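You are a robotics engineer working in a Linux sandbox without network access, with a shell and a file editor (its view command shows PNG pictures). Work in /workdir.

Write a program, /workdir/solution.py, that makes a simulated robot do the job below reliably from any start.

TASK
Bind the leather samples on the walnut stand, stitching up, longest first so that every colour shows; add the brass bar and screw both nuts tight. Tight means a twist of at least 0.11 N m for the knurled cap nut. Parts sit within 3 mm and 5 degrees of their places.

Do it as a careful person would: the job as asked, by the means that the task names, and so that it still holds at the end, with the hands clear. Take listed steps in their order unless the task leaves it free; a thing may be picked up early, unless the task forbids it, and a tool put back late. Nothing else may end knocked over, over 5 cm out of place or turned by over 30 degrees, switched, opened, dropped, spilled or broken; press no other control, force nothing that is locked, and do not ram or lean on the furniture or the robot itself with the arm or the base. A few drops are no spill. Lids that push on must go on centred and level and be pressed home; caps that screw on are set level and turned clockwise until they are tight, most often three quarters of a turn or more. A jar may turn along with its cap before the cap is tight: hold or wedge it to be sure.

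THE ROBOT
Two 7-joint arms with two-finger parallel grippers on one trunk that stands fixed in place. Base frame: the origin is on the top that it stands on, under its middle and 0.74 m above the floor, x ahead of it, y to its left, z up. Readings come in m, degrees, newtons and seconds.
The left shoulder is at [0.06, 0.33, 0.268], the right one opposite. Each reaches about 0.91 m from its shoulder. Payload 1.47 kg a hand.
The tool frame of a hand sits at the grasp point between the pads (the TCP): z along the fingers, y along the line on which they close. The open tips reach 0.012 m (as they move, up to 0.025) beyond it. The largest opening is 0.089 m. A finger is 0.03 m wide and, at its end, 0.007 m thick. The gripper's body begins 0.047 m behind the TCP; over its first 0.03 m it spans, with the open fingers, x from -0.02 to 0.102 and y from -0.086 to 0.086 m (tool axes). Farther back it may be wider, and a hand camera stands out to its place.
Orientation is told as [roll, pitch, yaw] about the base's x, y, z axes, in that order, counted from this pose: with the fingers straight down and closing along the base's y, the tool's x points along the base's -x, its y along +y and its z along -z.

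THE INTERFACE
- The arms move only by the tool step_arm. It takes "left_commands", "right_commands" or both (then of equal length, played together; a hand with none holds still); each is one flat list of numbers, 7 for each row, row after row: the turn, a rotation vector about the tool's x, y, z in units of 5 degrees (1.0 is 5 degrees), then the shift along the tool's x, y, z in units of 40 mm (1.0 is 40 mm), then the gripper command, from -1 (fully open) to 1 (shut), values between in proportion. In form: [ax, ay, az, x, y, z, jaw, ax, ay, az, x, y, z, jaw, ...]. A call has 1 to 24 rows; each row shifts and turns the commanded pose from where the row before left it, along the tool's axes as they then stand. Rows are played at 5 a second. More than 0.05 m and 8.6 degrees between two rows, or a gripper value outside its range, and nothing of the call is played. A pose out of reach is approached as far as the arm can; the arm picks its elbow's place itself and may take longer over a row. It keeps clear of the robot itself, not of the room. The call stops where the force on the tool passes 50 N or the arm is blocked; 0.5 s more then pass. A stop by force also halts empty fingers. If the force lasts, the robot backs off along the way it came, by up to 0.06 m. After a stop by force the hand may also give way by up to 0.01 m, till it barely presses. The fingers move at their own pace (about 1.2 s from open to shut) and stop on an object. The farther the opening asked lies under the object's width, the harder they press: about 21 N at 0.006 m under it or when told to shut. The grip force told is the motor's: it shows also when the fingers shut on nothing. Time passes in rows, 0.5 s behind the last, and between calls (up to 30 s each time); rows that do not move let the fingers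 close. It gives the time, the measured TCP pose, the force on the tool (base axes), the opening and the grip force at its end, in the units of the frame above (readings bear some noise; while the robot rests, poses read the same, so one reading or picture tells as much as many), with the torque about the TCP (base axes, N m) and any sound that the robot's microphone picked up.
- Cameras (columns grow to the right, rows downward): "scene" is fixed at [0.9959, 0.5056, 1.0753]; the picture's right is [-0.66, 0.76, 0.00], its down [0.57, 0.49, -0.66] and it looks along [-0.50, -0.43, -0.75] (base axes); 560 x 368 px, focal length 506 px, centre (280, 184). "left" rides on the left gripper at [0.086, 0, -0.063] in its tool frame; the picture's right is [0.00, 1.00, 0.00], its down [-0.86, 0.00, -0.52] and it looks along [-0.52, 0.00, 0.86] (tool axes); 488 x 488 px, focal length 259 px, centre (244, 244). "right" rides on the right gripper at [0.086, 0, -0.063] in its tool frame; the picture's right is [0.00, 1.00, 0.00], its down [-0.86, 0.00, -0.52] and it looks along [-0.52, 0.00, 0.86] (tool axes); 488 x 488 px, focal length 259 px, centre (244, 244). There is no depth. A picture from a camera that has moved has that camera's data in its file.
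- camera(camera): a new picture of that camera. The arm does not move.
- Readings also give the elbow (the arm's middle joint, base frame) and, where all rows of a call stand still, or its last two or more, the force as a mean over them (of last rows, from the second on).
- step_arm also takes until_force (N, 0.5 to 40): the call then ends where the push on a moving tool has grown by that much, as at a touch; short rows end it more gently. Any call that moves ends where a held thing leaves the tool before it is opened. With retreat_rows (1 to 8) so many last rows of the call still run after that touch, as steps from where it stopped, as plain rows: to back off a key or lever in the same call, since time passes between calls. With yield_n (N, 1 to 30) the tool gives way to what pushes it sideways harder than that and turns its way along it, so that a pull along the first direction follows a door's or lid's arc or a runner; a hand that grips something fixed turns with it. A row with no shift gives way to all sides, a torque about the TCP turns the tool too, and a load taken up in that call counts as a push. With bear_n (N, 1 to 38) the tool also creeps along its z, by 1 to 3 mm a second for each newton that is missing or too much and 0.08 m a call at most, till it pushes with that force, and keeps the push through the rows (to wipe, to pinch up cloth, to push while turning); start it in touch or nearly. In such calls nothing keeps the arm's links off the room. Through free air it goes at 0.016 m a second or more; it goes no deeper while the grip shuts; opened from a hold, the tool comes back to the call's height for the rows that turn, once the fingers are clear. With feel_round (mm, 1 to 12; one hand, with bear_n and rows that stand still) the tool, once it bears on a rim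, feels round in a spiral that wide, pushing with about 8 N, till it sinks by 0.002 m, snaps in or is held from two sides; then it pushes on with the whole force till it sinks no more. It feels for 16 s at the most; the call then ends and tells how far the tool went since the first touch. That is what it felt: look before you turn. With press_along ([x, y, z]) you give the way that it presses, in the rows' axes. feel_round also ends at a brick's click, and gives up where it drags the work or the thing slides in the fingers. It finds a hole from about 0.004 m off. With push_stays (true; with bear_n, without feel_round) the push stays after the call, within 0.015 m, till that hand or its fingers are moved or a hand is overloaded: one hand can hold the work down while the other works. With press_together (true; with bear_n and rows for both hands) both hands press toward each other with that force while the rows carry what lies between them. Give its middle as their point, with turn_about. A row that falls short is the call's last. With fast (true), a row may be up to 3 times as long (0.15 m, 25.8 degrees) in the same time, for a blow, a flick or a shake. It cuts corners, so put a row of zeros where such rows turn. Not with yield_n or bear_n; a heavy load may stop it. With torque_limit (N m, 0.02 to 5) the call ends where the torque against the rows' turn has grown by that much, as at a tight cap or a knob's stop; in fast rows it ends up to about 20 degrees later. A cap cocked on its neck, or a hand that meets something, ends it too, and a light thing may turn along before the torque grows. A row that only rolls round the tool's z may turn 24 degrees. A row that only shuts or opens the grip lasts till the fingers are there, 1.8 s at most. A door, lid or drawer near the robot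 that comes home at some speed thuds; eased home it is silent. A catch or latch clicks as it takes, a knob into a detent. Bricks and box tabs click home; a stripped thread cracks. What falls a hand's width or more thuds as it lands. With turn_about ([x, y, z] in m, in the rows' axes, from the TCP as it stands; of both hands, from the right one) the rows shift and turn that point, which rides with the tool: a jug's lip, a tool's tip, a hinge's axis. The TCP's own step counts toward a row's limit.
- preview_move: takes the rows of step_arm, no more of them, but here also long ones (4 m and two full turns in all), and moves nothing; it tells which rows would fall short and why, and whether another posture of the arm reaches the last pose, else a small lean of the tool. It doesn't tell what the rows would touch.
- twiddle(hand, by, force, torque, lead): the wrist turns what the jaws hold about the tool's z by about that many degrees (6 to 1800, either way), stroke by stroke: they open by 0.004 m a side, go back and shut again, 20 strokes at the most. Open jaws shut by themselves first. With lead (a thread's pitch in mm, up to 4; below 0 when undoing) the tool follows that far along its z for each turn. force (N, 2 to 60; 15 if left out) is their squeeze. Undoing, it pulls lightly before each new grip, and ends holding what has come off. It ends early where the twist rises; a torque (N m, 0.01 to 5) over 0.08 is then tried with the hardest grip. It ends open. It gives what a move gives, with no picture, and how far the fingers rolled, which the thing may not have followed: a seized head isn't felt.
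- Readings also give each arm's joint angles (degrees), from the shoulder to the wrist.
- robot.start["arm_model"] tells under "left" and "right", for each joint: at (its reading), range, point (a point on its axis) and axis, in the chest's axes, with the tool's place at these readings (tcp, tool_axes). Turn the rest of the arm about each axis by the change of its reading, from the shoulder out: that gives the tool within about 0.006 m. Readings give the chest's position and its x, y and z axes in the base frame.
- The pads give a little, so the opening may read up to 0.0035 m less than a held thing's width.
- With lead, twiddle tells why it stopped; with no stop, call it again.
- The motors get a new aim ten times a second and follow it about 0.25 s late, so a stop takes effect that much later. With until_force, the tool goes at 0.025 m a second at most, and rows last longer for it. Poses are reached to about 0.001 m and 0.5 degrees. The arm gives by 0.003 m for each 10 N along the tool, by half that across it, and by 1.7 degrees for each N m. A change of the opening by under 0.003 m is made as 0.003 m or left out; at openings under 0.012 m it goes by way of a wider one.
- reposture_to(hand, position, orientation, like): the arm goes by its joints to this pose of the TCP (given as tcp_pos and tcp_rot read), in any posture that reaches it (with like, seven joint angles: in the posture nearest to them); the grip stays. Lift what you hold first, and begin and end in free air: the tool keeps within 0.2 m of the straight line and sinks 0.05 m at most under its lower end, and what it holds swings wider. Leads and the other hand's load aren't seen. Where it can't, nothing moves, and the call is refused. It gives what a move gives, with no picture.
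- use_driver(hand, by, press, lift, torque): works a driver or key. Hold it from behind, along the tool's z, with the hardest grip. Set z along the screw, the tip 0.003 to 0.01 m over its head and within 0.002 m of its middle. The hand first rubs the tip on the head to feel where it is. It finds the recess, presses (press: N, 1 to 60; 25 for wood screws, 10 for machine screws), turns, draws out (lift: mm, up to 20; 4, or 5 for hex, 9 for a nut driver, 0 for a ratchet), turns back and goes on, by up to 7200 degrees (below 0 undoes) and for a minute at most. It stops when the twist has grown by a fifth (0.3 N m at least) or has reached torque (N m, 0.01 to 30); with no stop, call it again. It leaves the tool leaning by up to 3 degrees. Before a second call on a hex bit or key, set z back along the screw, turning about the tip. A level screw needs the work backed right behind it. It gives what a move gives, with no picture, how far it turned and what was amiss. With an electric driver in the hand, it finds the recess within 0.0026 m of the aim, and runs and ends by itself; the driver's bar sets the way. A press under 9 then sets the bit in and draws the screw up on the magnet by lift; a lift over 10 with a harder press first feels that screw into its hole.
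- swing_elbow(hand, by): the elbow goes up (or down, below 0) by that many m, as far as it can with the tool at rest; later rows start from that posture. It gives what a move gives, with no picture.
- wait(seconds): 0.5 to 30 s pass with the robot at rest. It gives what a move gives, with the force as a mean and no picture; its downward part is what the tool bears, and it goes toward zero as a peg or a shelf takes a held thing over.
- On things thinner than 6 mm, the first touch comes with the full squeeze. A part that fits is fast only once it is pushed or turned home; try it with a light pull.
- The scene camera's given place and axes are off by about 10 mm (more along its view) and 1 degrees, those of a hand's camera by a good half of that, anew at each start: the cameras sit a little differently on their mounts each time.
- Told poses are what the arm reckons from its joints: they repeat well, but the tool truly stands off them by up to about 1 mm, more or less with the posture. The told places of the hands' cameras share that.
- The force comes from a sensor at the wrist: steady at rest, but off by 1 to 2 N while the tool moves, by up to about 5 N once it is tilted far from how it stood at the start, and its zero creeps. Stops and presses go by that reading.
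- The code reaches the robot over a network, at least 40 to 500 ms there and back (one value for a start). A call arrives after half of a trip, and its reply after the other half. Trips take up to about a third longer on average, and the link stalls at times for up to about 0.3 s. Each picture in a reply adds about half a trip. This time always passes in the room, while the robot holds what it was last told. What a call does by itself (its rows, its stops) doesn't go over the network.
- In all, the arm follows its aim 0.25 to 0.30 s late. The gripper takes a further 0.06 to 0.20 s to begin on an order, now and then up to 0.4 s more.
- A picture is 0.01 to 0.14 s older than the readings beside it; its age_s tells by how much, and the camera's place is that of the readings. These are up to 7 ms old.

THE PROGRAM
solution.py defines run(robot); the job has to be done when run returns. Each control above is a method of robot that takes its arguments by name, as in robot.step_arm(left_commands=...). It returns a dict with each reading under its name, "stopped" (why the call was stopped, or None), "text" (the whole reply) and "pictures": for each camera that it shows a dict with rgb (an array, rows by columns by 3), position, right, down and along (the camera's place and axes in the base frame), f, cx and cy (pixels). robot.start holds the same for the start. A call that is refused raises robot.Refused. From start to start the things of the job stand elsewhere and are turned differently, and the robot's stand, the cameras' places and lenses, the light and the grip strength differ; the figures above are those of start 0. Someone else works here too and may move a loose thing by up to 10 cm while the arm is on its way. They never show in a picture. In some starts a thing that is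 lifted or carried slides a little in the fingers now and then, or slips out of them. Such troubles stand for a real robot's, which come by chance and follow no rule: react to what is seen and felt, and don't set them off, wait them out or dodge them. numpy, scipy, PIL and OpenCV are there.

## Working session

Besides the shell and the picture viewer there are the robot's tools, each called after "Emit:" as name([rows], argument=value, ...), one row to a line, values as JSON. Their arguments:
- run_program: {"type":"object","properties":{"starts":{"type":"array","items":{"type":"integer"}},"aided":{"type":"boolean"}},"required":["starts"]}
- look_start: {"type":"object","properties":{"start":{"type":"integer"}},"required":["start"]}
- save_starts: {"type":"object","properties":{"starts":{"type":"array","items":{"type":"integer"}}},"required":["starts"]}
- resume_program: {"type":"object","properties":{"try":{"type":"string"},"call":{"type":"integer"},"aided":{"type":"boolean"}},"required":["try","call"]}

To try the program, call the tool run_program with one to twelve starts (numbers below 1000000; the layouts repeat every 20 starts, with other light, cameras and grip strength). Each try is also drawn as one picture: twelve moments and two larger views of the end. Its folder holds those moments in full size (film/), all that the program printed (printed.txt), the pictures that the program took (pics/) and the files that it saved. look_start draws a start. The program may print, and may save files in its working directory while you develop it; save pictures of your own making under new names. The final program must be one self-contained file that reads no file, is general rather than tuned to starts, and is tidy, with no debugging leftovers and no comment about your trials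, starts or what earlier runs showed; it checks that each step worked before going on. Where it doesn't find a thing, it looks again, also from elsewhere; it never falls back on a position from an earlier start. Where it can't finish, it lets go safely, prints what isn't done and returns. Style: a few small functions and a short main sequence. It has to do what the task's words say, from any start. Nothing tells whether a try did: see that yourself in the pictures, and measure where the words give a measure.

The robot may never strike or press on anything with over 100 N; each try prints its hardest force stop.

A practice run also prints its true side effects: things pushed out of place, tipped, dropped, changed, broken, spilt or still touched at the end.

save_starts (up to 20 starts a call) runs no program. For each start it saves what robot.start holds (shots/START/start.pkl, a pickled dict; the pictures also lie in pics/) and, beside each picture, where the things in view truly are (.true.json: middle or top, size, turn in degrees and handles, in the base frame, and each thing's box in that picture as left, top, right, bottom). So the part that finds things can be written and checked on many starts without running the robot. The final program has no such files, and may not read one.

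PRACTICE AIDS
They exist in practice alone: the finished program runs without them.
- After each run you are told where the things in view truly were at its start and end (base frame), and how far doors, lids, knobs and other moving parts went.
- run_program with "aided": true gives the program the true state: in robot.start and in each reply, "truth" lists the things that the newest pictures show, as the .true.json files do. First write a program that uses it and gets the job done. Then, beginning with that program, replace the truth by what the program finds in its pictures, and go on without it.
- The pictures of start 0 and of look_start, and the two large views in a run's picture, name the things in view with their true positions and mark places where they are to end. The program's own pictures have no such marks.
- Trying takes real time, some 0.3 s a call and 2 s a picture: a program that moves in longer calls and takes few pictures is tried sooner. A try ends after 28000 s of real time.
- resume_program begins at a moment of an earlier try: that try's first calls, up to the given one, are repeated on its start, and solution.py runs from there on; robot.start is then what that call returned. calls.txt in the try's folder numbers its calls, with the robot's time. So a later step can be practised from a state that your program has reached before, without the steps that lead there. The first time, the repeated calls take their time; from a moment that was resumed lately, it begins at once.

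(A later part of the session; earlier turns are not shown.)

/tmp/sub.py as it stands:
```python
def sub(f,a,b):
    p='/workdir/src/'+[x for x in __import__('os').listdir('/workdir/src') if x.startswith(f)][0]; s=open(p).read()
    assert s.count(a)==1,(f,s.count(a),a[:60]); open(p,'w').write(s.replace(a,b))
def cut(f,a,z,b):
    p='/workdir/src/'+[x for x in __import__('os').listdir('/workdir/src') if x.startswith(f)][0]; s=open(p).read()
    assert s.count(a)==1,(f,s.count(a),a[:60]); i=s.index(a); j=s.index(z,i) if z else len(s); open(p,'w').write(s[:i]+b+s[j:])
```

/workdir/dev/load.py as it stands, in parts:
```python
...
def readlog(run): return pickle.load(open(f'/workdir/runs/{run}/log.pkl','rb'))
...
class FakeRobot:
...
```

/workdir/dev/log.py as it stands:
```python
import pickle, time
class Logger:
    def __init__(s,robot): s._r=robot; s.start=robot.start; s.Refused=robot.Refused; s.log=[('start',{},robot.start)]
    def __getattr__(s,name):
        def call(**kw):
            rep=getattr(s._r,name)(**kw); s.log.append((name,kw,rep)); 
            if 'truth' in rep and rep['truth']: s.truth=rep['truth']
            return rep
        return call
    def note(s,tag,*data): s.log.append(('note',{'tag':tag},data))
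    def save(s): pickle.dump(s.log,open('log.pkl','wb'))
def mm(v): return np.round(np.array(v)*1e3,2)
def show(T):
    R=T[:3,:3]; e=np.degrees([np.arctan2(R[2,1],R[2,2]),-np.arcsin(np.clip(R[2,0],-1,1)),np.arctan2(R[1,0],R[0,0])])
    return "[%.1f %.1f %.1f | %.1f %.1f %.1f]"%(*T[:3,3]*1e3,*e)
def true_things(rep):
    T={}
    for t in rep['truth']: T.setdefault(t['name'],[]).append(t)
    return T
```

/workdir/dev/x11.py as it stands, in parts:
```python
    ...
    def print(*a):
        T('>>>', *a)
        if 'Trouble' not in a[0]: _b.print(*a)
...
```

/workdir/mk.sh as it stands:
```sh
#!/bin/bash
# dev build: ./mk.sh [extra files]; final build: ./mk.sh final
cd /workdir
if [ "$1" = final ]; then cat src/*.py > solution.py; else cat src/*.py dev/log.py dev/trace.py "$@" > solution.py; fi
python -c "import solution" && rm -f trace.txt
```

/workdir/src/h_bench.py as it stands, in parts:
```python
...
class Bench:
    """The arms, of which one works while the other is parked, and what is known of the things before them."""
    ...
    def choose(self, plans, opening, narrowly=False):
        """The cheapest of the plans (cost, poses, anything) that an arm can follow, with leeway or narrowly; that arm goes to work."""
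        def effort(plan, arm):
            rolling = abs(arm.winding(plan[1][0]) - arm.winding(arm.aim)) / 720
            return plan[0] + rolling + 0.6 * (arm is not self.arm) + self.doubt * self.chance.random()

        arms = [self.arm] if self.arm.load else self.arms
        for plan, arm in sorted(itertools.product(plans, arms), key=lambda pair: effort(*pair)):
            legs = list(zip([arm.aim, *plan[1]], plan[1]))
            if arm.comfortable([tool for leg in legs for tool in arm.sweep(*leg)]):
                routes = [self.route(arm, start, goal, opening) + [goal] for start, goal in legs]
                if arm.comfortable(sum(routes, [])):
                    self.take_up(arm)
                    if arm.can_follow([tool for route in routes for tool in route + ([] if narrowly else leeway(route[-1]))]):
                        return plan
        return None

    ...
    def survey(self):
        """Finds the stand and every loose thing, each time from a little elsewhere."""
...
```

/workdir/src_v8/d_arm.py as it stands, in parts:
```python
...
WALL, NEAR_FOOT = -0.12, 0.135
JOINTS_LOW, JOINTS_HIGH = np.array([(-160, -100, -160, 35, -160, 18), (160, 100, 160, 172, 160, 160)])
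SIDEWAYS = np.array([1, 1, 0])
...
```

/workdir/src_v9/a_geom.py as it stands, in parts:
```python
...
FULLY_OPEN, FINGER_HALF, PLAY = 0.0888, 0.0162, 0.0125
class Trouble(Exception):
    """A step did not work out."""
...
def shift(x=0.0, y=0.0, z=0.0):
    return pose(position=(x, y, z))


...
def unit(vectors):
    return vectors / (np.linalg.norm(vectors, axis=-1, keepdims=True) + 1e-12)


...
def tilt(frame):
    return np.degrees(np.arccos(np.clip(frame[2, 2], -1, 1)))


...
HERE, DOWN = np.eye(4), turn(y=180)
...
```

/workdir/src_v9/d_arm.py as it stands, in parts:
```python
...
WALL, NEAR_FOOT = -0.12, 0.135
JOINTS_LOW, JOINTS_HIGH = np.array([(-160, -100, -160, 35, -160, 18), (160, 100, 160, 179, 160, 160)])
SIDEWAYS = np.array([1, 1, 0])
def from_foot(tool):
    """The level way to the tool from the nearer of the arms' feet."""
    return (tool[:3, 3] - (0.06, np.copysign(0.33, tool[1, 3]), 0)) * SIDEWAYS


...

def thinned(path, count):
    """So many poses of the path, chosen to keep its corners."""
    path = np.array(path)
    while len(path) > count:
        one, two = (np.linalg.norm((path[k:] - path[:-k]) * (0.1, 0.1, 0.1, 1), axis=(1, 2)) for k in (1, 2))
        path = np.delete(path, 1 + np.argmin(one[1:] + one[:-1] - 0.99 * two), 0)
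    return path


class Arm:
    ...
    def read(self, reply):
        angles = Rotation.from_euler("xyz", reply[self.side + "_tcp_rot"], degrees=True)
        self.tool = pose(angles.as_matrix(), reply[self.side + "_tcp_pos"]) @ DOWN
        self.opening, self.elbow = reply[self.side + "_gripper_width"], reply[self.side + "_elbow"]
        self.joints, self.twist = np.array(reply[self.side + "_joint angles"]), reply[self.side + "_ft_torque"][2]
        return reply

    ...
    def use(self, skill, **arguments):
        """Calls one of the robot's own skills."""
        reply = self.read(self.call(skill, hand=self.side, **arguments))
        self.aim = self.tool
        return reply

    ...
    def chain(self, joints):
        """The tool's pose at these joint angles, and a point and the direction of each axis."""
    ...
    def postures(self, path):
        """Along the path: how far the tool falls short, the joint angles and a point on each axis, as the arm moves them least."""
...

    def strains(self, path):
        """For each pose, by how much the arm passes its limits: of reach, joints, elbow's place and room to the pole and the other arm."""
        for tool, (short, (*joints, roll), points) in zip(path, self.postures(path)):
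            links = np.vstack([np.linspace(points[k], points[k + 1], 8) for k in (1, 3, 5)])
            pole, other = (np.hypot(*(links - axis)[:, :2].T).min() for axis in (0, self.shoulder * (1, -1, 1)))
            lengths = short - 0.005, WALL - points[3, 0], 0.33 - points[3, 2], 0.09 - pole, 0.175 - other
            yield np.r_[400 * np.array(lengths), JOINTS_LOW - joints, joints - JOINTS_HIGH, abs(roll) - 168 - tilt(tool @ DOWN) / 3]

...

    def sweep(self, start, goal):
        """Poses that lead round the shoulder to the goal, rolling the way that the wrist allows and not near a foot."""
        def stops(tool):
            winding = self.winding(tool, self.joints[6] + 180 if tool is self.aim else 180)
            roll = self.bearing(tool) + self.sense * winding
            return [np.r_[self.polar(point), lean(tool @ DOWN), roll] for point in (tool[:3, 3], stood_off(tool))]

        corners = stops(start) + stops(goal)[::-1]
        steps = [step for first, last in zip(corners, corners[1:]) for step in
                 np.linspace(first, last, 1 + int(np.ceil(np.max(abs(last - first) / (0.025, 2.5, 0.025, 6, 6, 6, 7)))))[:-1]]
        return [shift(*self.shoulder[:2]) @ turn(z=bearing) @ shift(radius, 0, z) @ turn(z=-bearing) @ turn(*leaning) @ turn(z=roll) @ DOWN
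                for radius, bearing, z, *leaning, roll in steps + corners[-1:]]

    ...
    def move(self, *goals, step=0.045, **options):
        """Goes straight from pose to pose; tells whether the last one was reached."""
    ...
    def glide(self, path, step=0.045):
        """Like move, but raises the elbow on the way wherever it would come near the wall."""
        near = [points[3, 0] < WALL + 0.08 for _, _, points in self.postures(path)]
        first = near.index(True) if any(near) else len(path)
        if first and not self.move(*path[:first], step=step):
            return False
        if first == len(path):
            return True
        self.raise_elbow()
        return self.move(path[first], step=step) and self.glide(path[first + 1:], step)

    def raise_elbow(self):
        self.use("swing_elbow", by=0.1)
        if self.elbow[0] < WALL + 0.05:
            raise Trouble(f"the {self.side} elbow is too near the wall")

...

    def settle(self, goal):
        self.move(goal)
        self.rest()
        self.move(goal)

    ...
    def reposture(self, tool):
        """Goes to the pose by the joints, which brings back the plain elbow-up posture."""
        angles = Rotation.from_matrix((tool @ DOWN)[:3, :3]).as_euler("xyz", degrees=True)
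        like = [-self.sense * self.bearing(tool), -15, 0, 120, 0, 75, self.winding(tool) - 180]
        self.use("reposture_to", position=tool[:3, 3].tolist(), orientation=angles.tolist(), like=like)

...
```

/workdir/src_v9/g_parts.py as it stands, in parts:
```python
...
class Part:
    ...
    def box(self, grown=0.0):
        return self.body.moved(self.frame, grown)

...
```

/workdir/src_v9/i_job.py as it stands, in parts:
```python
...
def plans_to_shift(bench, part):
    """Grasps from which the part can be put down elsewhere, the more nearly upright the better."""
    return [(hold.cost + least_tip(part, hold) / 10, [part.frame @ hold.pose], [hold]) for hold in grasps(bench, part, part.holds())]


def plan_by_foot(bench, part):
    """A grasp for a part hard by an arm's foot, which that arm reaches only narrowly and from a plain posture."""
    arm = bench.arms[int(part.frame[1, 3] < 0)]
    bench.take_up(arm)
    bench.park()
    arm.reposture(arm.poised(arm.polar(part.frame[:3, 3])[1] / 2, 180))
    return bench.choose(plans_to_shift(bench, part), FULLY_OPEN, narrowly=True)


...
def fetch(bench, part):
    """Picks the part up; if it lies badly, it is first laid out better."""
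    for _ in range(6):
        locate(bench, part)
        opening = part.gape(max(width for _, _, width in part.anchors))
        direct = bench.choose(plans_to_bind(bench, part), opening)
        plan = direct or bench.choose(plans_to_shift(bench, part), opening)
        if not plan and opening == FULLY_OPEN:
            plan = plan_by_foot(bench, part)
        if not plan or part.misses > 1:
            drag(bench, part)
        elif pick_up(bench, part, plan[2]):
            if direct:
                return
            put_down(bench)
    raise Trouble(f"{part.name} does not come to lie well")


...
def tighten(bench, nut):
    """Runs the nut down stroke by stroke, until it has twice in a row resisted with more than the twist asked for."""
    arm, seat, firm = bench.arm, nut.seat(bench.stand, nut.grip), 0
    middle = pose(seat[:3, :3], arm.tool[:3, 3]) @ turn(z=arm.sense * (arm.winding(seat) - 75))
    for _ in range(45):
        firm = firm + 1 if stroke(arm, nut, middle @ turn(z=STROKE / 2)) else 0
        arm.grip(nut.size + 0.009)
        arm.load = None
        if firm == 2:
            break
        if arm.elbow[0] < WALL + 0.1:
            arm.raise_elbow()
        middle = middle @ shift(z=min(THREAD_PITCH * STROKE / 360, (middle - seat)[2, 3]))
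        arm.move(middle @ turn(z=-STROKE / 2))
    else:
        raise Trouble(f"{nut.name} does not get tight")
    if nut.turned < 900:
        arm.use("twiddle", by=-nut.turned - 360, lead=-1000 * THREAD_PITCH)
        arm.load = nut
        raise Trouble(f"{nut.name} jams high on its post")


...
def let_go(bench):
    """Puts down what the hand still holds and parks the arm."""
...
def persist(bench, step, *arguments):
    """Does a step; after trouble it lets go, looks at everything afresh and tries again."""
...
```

View /workdir/m.png

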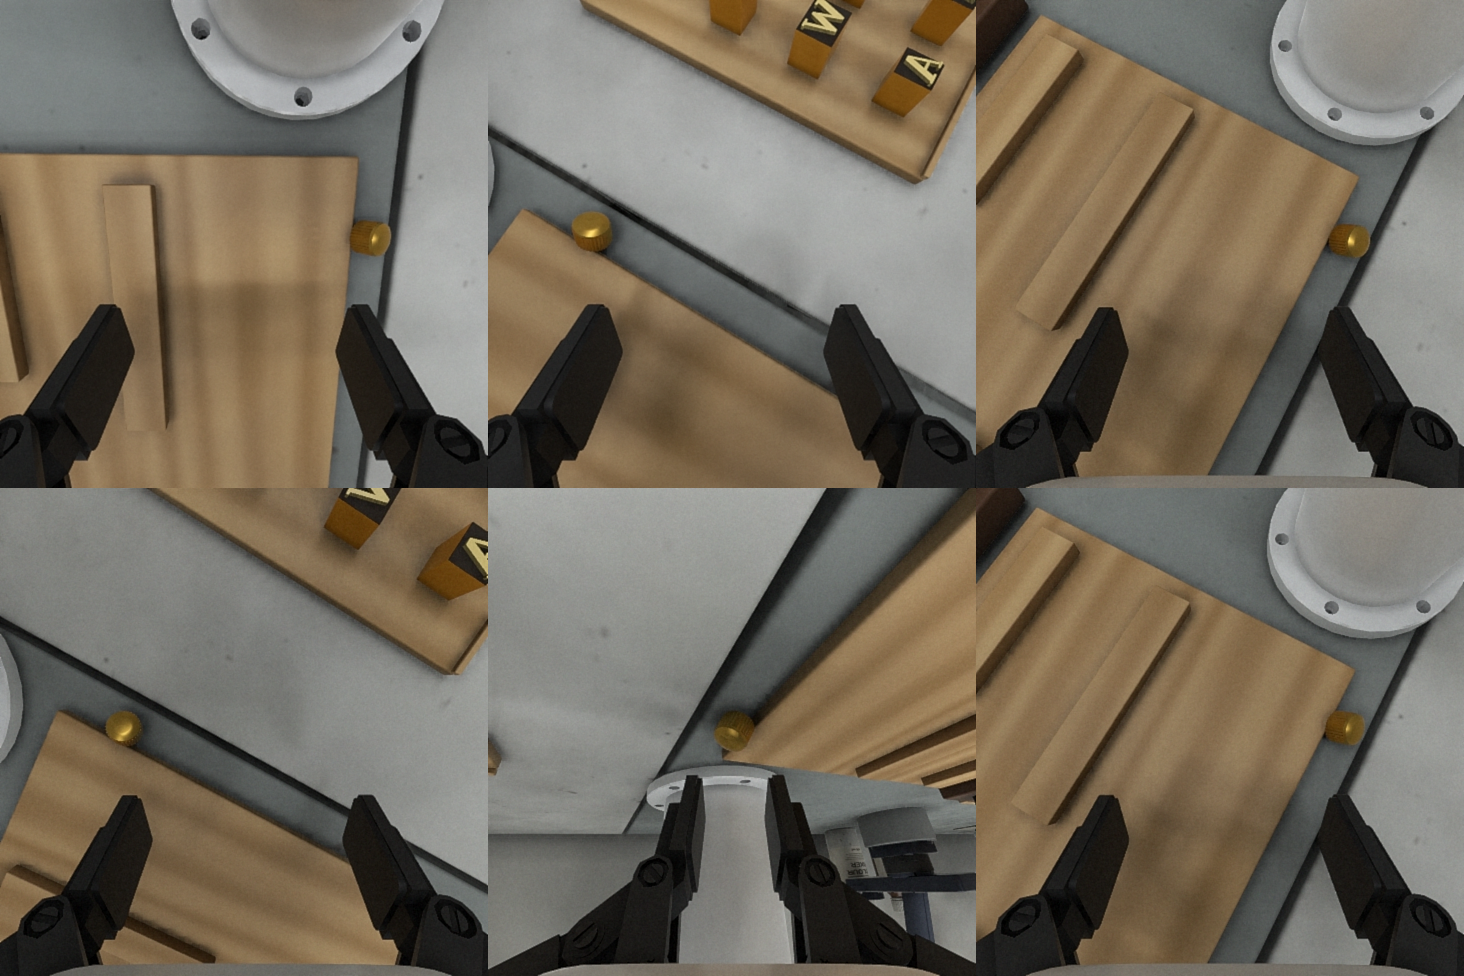

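```bash
cd /workdir && for d in 037_start47 040_start87 041_start87; do echo == $d; n=$(grep -n "fasten . the" runs/$d/trace.txt | head -1 | cut -d: -f1); sed -n "${n:-1},\$p" runs/$d/trace.txt | grep -E "locate|drag|choose|Trouble|put_down|pick_up|bound|preview" | cut -c1-200 | head -32; done; grep "preview" runs/050_start107/trace.txt | sed -n 1,22p | cut -c1-200
```

```text
== 037_start47
[1922.9 #2 cpu    1]   choose 1 -> left 0.00 [159.7 45.0 106.0 | 180.0 0.0 -179.0]
[1986.4 #53 cpu    3]   choose 1 -> left 0.00 [159.2 81.0 106.2 | 180.0 -0.0 -179.4]
== 040_start87
[ 120.2 #72 cpu   35]   locate -> None sample 1 @[166.3 245.5 21.0 | 0.0 -0.0 0.0]
[ 120.2 #73 cpu   35]   choose 6 -> right 0.00 [221.3 245.5 36.6 | 180.0 0.0 -180.0] [222.5 68.9 39.2 | 180.0 0.0 -179.9]
[ 164.8 #81 cpu   36]   pick_up -> True sample 1
[ 171.5 #85 cpu   36] >>> Trouble: sample 1 slipped out of the fingers.
[ 236.8 #125 cpu   46]   choose 2 -> left 0.00 [235.8 69.4 114.9 | -180.0 0.0 0.1]
[ 260.2 #134 cpu   46]   choose 2 -> left 0.00 [375.8 69.5 134.9 | 180.0 -0.0 -179.9]
[ 272.3 #141 cpu   46]   choose 286 -> left 1.32 [260.9 114.1 106.2 | 180.0 0.0 150.0]
[ 279.7 #147 cpu   46]   choose 167 -> left 1.32 [258.8 121.6 106.2 | 180.0 0.0 -120.0]
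[ 287.0 #152 cpu   47]   choose 90 -> left 1.32 [251.3 119.5 106.2 | 180.0 0.0 -30.0]
[ 297.5 #160 cpu   47]   choose 21 -> left 1.32 [253.4 112.0 106.2 | 180.0 0.0 60.0]
[ 310.2 #169 cpu   48]   locate -> None sample 1 @[324.5 118.1 23.2 | -0.0 0.0 -179.4]
[ 310.2 #170 cpu   48]   choose 1 -> left 3.36 [313.5 118.0 38.9 | -180.0 -0.0 0.6] [178.8 69.3 38.9 | 180.0 -0.0 -179.9]
[ 327.0 #179 cpu   48]   pick_up -> True sample 1
[ 425.4 #252 cpu   50] >>> Trouble: sample 1 does not go over the posts.
[ 428.2 #254 cpu   50] put_down .
[ 428.2 #255 cpu   50]   choose 20 -> left 5.05 [304.9 246.5 45.9 | 177.4 15.3 -0.7]
[ 498.6 #296 cpu   52]   choose 2 -> left 0.00 [235.7 69.4 115.2 | -180.0 0.0 0.1]
[ 511.9 #303 cpu   52]   choose 2 -> left 0.00 [235.7 69.4 135.2 | -180.0 0.0 0.1]
[ 518.0 #308 cpu   52]   locate -> None sample 1 @[309.3 245.8 21.0 | -0.0 0.0 -180.0]
[ 518.0 #309 cpu   53]   choose 3 -> left 1.59 [307.3 245.8 36.6 | -180.0 -0.0 0.0] [169.7 69.3 39.1 | 180.0 -0.0 -179.9]
[ 534.2 #318 cpu   53]   pick_up -> True sample 1
[ 636.4 #391 cpu   58] >>> Trouble: sample 1 does not go over the posts.
[ 638.9 #393 cpu   58] put_down .
[ 638.9 #394 cpu   58]   choose 17 -> left 3.30 [306.6 245.6 35.9 | 179.7 0.4 0.1]
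[ 708.8 #435 cpu   61]   choose 2 -> left 0.00 [375.7 69.5 115.3 | 180.0 -0.0 -180.0]
[ 731.0 #446 cpu   61]   choose 2 -> right 0.00 [375.7 69.5 135.3 | 180.0 -0.0 -180.0]
[ 744.5 #452 cpu   61]   locate -> None sample 1 @[307.1 245.4 21.0 | -0.0 0.0 -179.9]
[ 744.5 #453 cpu   61]   choose 4 -> right 1.59 [305.1 245.4 36.6 | -180.0 -0.0 0.1] [169.7 69.4 39.2 | 180.0 -0.0 -180.0]
[ 763.8 #463 cpu   61]   pick_up -> True sample 1
[ 859.9 #536 cpu   62] >>> Trouble: sample 1 does not go over the posts.
[ 862.6 #538 cpu   62] put_down .
[ 862.6 #539 cpu   62]   choose 18 -> right 3.37 [306.8 245.6 34.9 | 180.0 4.6 0.0]
== 041_start87
[ 119.8 #72 cpu   35]   locate -> None sample 1 @[165.8 245.8 21.0 | 0.0 -0.0 0.0]
[ 165.0 #78 cpu   36]   choose 79 -> left 8.83 [231.1 245.8 34.9 | 180.0 -60.0 -180.0]
[ 184.4 #88 cpu   36]   pick_up -> True sample 1
[ 184.4 #88 cpu   36] put_down .
[ 184.4 #89 cpu   36]   choose 21 -> left 10.30 [223.6 245.8 77.7 | 179.8 60.0 0.2]
[ 198.8 #95 cpu   36]   locate -> None sample 1 @[186.2 245.8 21.0 | 0.0 0.0 0.0]
[ 210.1 #100 cpu   36]   choose 5 -> right 0.00 [241.2 245.8 36.6 | 180.0 0.0 -180.0] [222.5 68.9 39.5 | 180.0 -0.0 -180.0]
[ 225.9 #106 cpu   37] >>> Trouble: sample 1 is not where it was.
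[ 291.9 #145 cpu   40]   locate -> None sample 1 @[149.6 202.5 24.9 | -4.9 2.2 17.4]
[ 291.9 #145 cpu   40]   choose 3 -> left NONE
[ 291.9 #146 cpu   41]   choose 45 -> left 3.31 [266.9 240.8 37.0 | -174.2 -32.0 -165.5]
[ 305.2 #151 cpu   41]   pick_up -> False sample 1 @[149.3 201.8 20.2 | 175.8 1.5 17.0]
[ 305.2 #151 cpu   41]   locate -> None sample 1 @[149.3 201.8 20.2 | 175.8 1.5 17.0]
[ 305.2 #151 cpu   41]   choose 0 -> left NONE
[ 305.2 #152 cpu   41]   choose 73 -> left 10.10 [275.8 242.0 35.6 | -171.2 -61.2 -170.5]
[ 319.3 #161 cpu   41]   pick_up -> True sample 1
[ 319.3 #161 cpu   41] put_down .
[ 319.3 #162 cpu   42]   choose 19 -> left 10.30 [258.9 245.2 134.1 | -179.4 60.1 0.3]
[ 332.7 #168 cpu   42]   locate -> None sample 1 @[186.1 245.7 21.0 | -0.0 -0.0 0.0]
[ 343.3 #173 cpu   42]   choose 5 -> right 0.00 [241.1 245.7 36.6 | -180.0 0.0 -180.0] [222.9 69.1 38.9 | 180.0 -0.0 180.0]
[ 357.9 #178 cpu   42] >>> Trouble: sample 1 is not where it was.
[ 425.1 #217 cpu   46]   locate -> None sample 1 @[164.9 246.8 21.0 | -0.0 -0.0 -0.2]
[ 442.0 #222 cpu   46]   choose 6 -> right 0.00 [219.9 246.6 36.6 | -180.0 0.0 179.8] [222.9 69.2 39.1 | 180.0 -0.0 179.9]
[ 465.2 #232 cpu   46]   pick_up -> True sample 1
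[ 465.2 #232 cpu   46] put_down .
[ 465.2 #233 cpu   46]   choose 23 -> right 3.30 [241.5 245.6 37.0 | 180.0 -0.1 -179.6]
[ 468.8 #235 cpu   46] >>> Trouble: sample 1 slipped out of the fingers.
[ 536.0 #276 cpu   50]   locate -> None sample 1 @[194.7 250.3 21.0 | 0.0 -0.0 -0.3]
[ 552.6 #281 cpu   50]   choose 4 -> right 1.08 [240.7 250.1 36.6 | 180.0 0.0 179.7] [214.1 69.3 39.0 | 180.0 -0.0 179.9]
[ 575.0 #290 cpu   50]   pick_up -> True sample 1
[ 575.0 #290 cpu   50] put_down .
[ 575.0 #291 cpu   51]   choose 21 -> right 3.30 [231.6 245.6 36.5 | 179.7 -0.1 180.0]
[ 235.5 #145 cpu   75]     preview row 13: the arm would meet the other arm; short by 0.006 m and 0.0 degrees; another posture of the arm reaches [218.8 68.1 48.4 | 180.0 0.0 -179.4]
[ 544.5 #392 cpu   83]     preview row 24: the arm would meet the other arm; short by 0.012 m and 0.0 degrees; no clear posture reaches the last  [72.8 155.6 133.4 | 180.0 0.0 90.0]
[ 886.0 #584 cpu   95]     preview row 20: the arm would meet the robot's body; short by 0.008 m and 0.0 degrees; no clear posture reaches the la [173.9 377.0 63.5 | 180.0 -30.0 -90.0]
[ 886.0 #585 cpu   97]     preview row 20: the arm would meet the robot's body; short by 0.006 m and 0.0 degrees; no clear posture reaches the la [173.9 378.5 63.2 | 180.0 -60.0 -90.0]
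[ 886.0 #586 cpu   97]     preview row 21: the arm would meet the robot's body; short by 0.008 m and 0.0 degrees; no clear posture reaches the la [173.9 377.0 63.5 | 180.0 30.0 90.0]
[ 886.0 #587 cpu   97]     preview row 21: the arm would meet the robot's body; short by 0.013 m and 0.0 degrees; no clear posture reaches the la [173.7 369.6 68.0 | 180.0 30.0 90.0]
[ 886.0 #588 cpu   98]     preview row 21: the arm would meet the robot's body; short by 0.013 m and 0.0 degrees; no clear posture reaches the la [176.1 369.9 67.9 | -171.5 28.9 107.2]
[ 886.0 #589 cpu   98]     preview row 20: the arm would meet the robot's body; short by 0.009 m and 0.0 degrees; no clear posture reaches the la [173.8 373.9 65.6 | 180.0 -45.0 -90.0]
[ 886.0 #590 cpu   98]     preview row 20: the arm would meet the robot's body; short by 0.012 m and 0.0 degrees; no clear posture reaches the la [174.8 374.0 65.5 | 169.7 -43.7 -69.8]
[ 886.0 #591 cpu   98]     preview row 20: the arm would meet the robot's body; short by 0.006 m and 0.0 degrees; no clear posture reaches the la [174.0 379.9 59.2 | 180.0 -45.0 -90.0]
[ 886.0 #592 cpu   98]     preview row 20: the arm would meet the robot's body; short by 0.005 m and 0.0 degrees; no clear posture reaches the la [172.8 374.0 65.5 | -169.7 -43.7 -110.2]
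[ 886.0 #593 cpu   99]     preview row 20: the arm would meet the robot's body; short by 0.05 m and 0.0 degrees; no clear posture reaches the las [174.0 382.8 55.4 | 180.0 -60.0 -90.0]
[ 997.6 #650 cpu  128]     preview row 23: the arm would meet the robot's body; short by 0.005 m and 0.0 degrees; another posture of the arm reac [174.0 369.4 66.5 | 180.0 -30.0 -140.0]
[1110.8 #717 cpu  149]     preview row 21: the arm would meet the robot's body; short by 0.014 m and 0.0 degrees; no clear posture reaches the la [170.3 373.1 66.0 | 180.0 -45.0 -90.0]
[1110.8 #718 cpu  150]     preview row 21: the arm would meet the robot's body; short by 0.01 m and 0.0 degrees; no clear posture reaches the las [170.4 379.1 59.6 | 180.0 -45.0 -90.0]
[1110.8 #719 cpu  150]     preview row 21: the arm would meet the robot's body; short by 0.017 m and 0.0 degrees; no clear posture reaches the la [171.3 373.2 65.9 | 169.7 -43.7 -69.8]
[1110.8 #720 cpu  150]     preview row 13: the arm would meet the robot's body; short by 0.018 m and 0.0 degrees; no clear posture reaches the la [174.8 356.2 63.2 | -165.0 -60.0 90.0]
[1110.8 #721 cpu  150]     preview row 21: the arm would meet the robot's body; short by 0.01 m and 0.0 degrees; no clear posture reaches the las [169.3 373.2 65.9 | -169.7 -43.7 -110.2]
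[1110.8 #722 cpu  150]     preview row 13: the arm would meet the robot's body; short by 0.022 m and 0.0 degrees; no clear posture reaches the la [169.9 355.6 63.5 | 180.0 -60.0 90.0]
[1110.8 #723 cpu  154]     preview row 17: the arm would meet the robot's body; short by 0.029 m and 0.0 degrees; no clear posture reaches the la [181.1 372.5 76.0 | 180.0 -40.0 -88.6]
[1110.8 #724 cpu  155]     preview row 7: the arm would meet the robot's body; short by 0.006 m and 0.0 degrees; no clear posture reaches the las [163.1 356.5 76.0 | 180.0 -40.0 120.0]
[1110.8 #725 cpu  156]     preview row 23: the arm would meet the robot's body; short by 0.007 m and 0.0 degrees; no clear posture reaches the la [182.4 369.4 76.0 | 180.0 -40.0 -105.0]
```

```bash
cd /workdir && cat > /tmp/q14.py <<'E'
exec(open('/workdir/dev/dstate.py').read())
np.set_printoptions(precision=3,suppress=True,linewidth=200)
def swung_up(points):
    shoulder, elbow, wrist = points[1:6:2]
    axis = unit(wrist - shoulder)
    middle = shoulder + (elbow - shoulder) @ axis * axis
    return middle + np.linalg.norm(elbow - middle) * unit((0, 0, 1) - axis[2] * axis)
import os
for run in sorted(r for r in os.listdir('/workdir/runs') if r[:3] in ('042','049','050')):
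    L=[x for x in readlog(run) if x[0]!='note']; robot=FakeRobot(L[0][2]); out=[]
    for side in ('left','right'):
        arm=Arm(robot,side); tops=[];err=[];j4=[];ex=[]
        for n,kw,r in L:
            if side+'_joint angles' in r and n!='preview_move':
                j=np.array(r[side+'_joint angles']); _,p,_=arm.chain(j); t=swung_up(p); tops.append(t[0]); j4.append(j[3]); ex.append(r[side+'_elbow'][0])
                if n=='swing_elbow' and kw['hand']==side: err.append(r[side+'_elbow'][0]-t[0])
        out.append(f"{side} top {min(tops):.3f} x {min(ex):.3f} J4 {max(j4):.0f} swings {len(err)} err {np.round(np.percentile(err,[0,50,100]),3) if err else ''}")
    print(run,*out,sep=' | ')
E
python /tmp/q14.py
```

```text
042_start100 | left top -0.021 x -0.042 J4 158 swings 2 err [-0.06  -0.054 -0.049] | right top 0.002 x -0.022 J4 173 swings 2 err [-0.039 -0.021 -0.003]
042_start104 | left top -0.013 x -0.037 J4 170 swings 5 err [-0.06  -0.042 -0.016] | right top 0.038 x -0.010 J4 142 swings 0 err 
042_start109 | left top 0.014 x -0.040 J4 163 swings 1 err [-0.028 -0.028 -0.028] | right top 0.018 x 0.028 J4 163 swings 0 err 
042_start110 | left top -0.002 x -0.039 J4 171 swings 4 err [-0.053 -0.043 -0.013] | right top 0.015 x 0.009 J4 136 swings 0 err 
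042_start92 | left top -0.021 x -0.036 J4 172 swings 0 err  | right top 0.035 x -0.036 J4 150 swings 1 err [-0.022 -0.022 -0.022]
042_start93 | left top 0.006 x -0.032 J4 154 swings 1 err [-0.053 -0.053 -0.053] | right top 0.006 x -0.027 J4 162 swings 1 err [-0.061 -0.061 -0.061]
042_start94 | left top 0.011 x -0.040 J4 167 swings 0 err  | right top 0.038 x -0.004 J4 160 swings 0 err 
042_start95 | left top -0.025 x -0.048 J4 165 swings 3 err [-0.053 -0.052 -0.041] | right top 0.038 x 0.031 J4 138 swings 0 err 
042_start96 | left top -0.036 x -0.041 J4 172 swings 6 err [-0.058 -0.055 -0.035] | right top 0.038 x 0.025 J4 168 swings 0 err 
042_start97 | left top -0.011 x -0.039 J4 163 swings 2 err [-0.055 -0.049 -0.042] | right top 0.038 x -0.033 J4 156 swings 1 err [-0.044 -0.044 -0.044]
042_start98 | left top -0.022 x -0.042 J4 172 swings 5 err [-0.061 -0.055 -0.041] | right top 0.038 x 0.001 J4 140 swings 0 err 
042_start99 | left top 0.010 x -0.038 J4 166 swings 2 err [-0.058 -0.056 -0.054] | right top 0.012 x -0.040 J4 161 swings 1 err [-0.044 -0.044 -0.044]
049_start14 | left top -0.050 x -0.050 J4 178 swings 5 err [-0.006  0.     0.002] | right top 0.016 x 0.027 J4 128 swings 0 err 
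049_start34 | left top -0.051 x -0.051 J4 178 swings 4 err [-0.004 -0.     0.002] | right top 0.039 x 0.037 J4 122 swings 0 err 
049_start54 | left top -0.052 x -0.049 J4 177 swings 4 err [-0.01  -0.004 -0.002] | right top 0.020 x 0.037 J4 127 swings 0 err 
050_start101 | left top 0.009 x -0.037 J4 152 swings 1 err [-0.055 -0.055 -0.055] | right top -0.004 x -0.029 J4 175 swings 2 err [-0.041 -0.025 -0.008]
050_start106 | left top -0.067 x -0.068 J4 180 swings 75 err [-0.039 -0.007  0.002] | right top 0.038 x 0.022 J4 159 swings 0 err 
050_start107 | left top -0.135 x -0.137 J4 178 swings 58 err [-0.054 -0.005  0.002] | right top 0.014 x 0.026 J4 143 swings 0 err 
050_start112 | left top -0.051 x -0.057 J4 178 swings 4 err [-0.04  -0.023 -0.014] | right top 0.038 x 0.022 J4 140 swings 0 err 
050_start114 | left top -0.050 x -0.049 J4 179 swings 6 err [-0.006 -0.001  0.001] | right top 0.038 x 0.013 J4 160 swings 0 err 
050_start115 | left top -0.005 x -0.054 J4 162 swings 4 err [-0.056 -0.054 -0.051] | right top -0.015 x -0.021 J4 172 swings 0 err 
050_start117 | left top -0.024 x -0.041 J4 176 swings 3 err [-0.041 -0.038 -0.031] | right top 0.015 x 0.011 J4 154 swings 0 err 
050_start118 | left top -0.138 x -0.137 J4 179 swings 66 err [-0.054 -0.     0.006] | right top 0.038 x 0.005 J4 158 swings 0 err 
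050_start119 | left top -0.013 x -0.065 J4 177 swings 15 err [-0.086 -0.057 -0.031] | right top -0.012 x -0.025 J4 176 swings 2 err [-0.042 -0.027 -0.012]
050_start120 | left top -0.045 x -0.093 J4 181 swings 51 err [-0.095 -0.037  0.001] | right top 0.038 x -0.002 J4 158 swings 0 err 
050_start129 | left top -0.138 x -0.139 J4 179 swings 24 err [-0.031 -0.003  0.001] | right top -0.028 x -0.038 J4 169 swings 1 err [-0.023 -0.023 -0.023]
050_start130 | left top -0.029 x -0.039 J4 174 swings 2 err [-0.055 -0.043 -0.031] | right top -0.013 x -0.061 J4 179 swings 7 err [-0.06  -0.044 -0.036]
```

```bash
cd /workdir && python - <<'E'
exec(open('/tmp/sub.py').read())
sub('d_','(160, 100, 160, 179, 160, 160)','(160, 100, 160, 172, 160, 160)')
sub('d_','''def thinned(path, count):''','''def swung_up(shoulder, elbow, wrist):
    """Where the elbow stands once it is swung right up."""
    axis = unit(wrist - shoulder)
    middle = shoulder + (elbow - shoulder) @ axis * axis
    return middle + np.linalg.norm(elbow - middle) * unit((0, 0, 1) - axis[2] * axis)


def thinned(path, count):''')
cut('d_','    def strains(self, path):','    def sweep(self','''    def strains(self, path, slack):
        """For each pose, by how much the arm passes its limits: of reach, joints, elbow's place and room to the pole and the other arm."""
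        for tool, (short, (*joints, roll), points) in zip(path, self.postures(path)):
            links = np.vstack([np.linspace(points[k], points[k + 1], 8) for k in (1, 3, 5)])
            pole, other = (np.hypot(*(links - axis)[:, :2].T).min() for axis in (0, self.shoulder * (1, -1, 1)))
            elbow = WALL - points[3, 0], WALL + 0.06 - swung_up(*points[1::2])[0], 0.33 - points[3, 2]
            lengths = np.array([short - 0.005, *elbow, 0.09 - pole, 0.175 - other])
            yield np.r_[400 * lengths, JOINTS_LOW - joints, joints - JOINTS_HIGH - slack, abs(roll) - 168 - tilt(tool @ DOWN) / 3]

    def comfortable(self, path, slack):
        """Whether the arm stays inside its limits along the path, or at least no farther outside than it is now."""
        allowed = np.maximum(0, next(self.strains([self.tool], slack)) + 1)
        return all((strain <= allowed).all() for strain in self.strains(path, slack))

''')
sub('d_','''        self.raise_elbow()
        return self.move(path[first]''','''        self.raise_elbow(path[first])
        return self.move(path[first]''')
cut('d_','    def raise_elbow(self):','    def settle(self','''    def raise_elbow(self, goal):
        """Swings the elbow up, and makes sure that it then keeps off the wall at the goal."""
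        self.use("swing_elbow", by=0.1)
        _, _, points = next(self.postures([goal]))
        if points[3, 0] < WALL + 0.03:
            raise Trouble(f"the {self.side} elbow is too near the wall")

    def back_off(self):
        """Draws the hand a little up, and outward if it is near an arm's foot or the elbow is near the wall."""
        away = from_foot(self.aim)
        outward = 0.04 if self.elbow[0] < WALL + 0.045 else np.clip(NEAR_FOOT - np.linalg.norm(away), 0, 0.02)
        self.move(shift(*outward * unit(away)) @ shift(z=0.02) @ self.aim, step=0.02)

''')
sub('i_','arm.raise_elbow()','arm.raise_elbow(middle)')
sub('h_','''        arms = [self.arm] if self.arm.load else self.arms
''','''        arms, slack = [self.arm] if self.arm.load else self.arms, 7 * narrowly
''')
sub('h_','for tool in arm.sweep(*leg)]):','for tool in arm.sweep(*leg)], slack):')
sub('h_','arm.comfortable(sum(routes, []))','arm.comfortable(sum(routes, []), slack)')
sub('i_','''def plan_by_foot(bench, part):''','''def plan_by_foot(bench, part, opening):''')
sub('i_','plans_to_shift(bench, part), FULLY_OPEN, narrowly=True)','plans_to_shift(bench, part), opening, narrowly=True)')
sub('i_','''        if not plan and opening == FULLY_OPEN:
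            plan = plan_by_foot(bench, part)''','''        if not plan and np.linalg.norm(from_foot(part.box().frame)) < NEAR_FOOT + 0.015:
            plan = plan_by_foot(bench, part, opening)''')
E
grep -n "comfortable\|strains" src/*.py dev/*.py | grep -v "^dev/st" | cut -c1-140
cat > dev/x14.py <<'E'


def experiment(robot):
    b = Bench(robot)
    for arm in b.arms[::-1]: arm.reposture(arm.home)
    b.survey()
    near = min(b.spots, key=lambda s: np.linalg.norm(from_foot(s.frame)))
    part = b.bar if near.half[0] > 0.02 else b.nuts[1]
    def step(b, part):
        b.spots = sorted(b.spots, key=lambda s: np.linalg.norm(from_foot(s.frame)))
        if part is not b.bar:
            b.spots = [s for s in b.spots if s.half[0] < 0.02][:1] + [s for s in b.spots if s.half[0] >= 0.02]
        fetch(b, part)
    try: persist(b, step, part)
    finally: let_go(b)
LIMIT = 330
E
./mk.sh dev/x14.py
```

```text
src/d_arm.py:112:    def strains(self, path, slack):
src/d_arm.py:121:    def comfortable(self, path, slack):
src/d_arm.py:123:        allowed = np.maximum(0, next(self.strains([self.tool], slack)) + 1)
src/d_arm.py:124:        return all((strain <= allowed).all() for strain in self.strains(path, slack))
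src/h_bench.py:126:            if arm.comfortable([tool for leg in legs for tool in arm.sweep(*leg)], slack):
src/h_bench.py:128:                if arm.comfortable(sum(routes, []), slack):
dev/s1.py:21:        if not L.comfortable(L.over_and_down(g)): print('uncomf',x,y)
dev/s1.py:38:                if not A.comfortable(A.over_and_down(g)): continue
dev/s2.py:47:                if not A.comfortable(path) or any(clearance(hand_boxes(p,FULLY_OPEN),obst)<0.01 for p in path): continue
dev/x2.py:18:            if 'every row' in t: res.append('%s p%d y%.0f c%.1f %s;' % ('OK', hold.pitch, heading(levelled(tool @ DOWN)), cost,
dev/x5.py:16:                comfy = arm.comfortable(path + leeway(tool))
```

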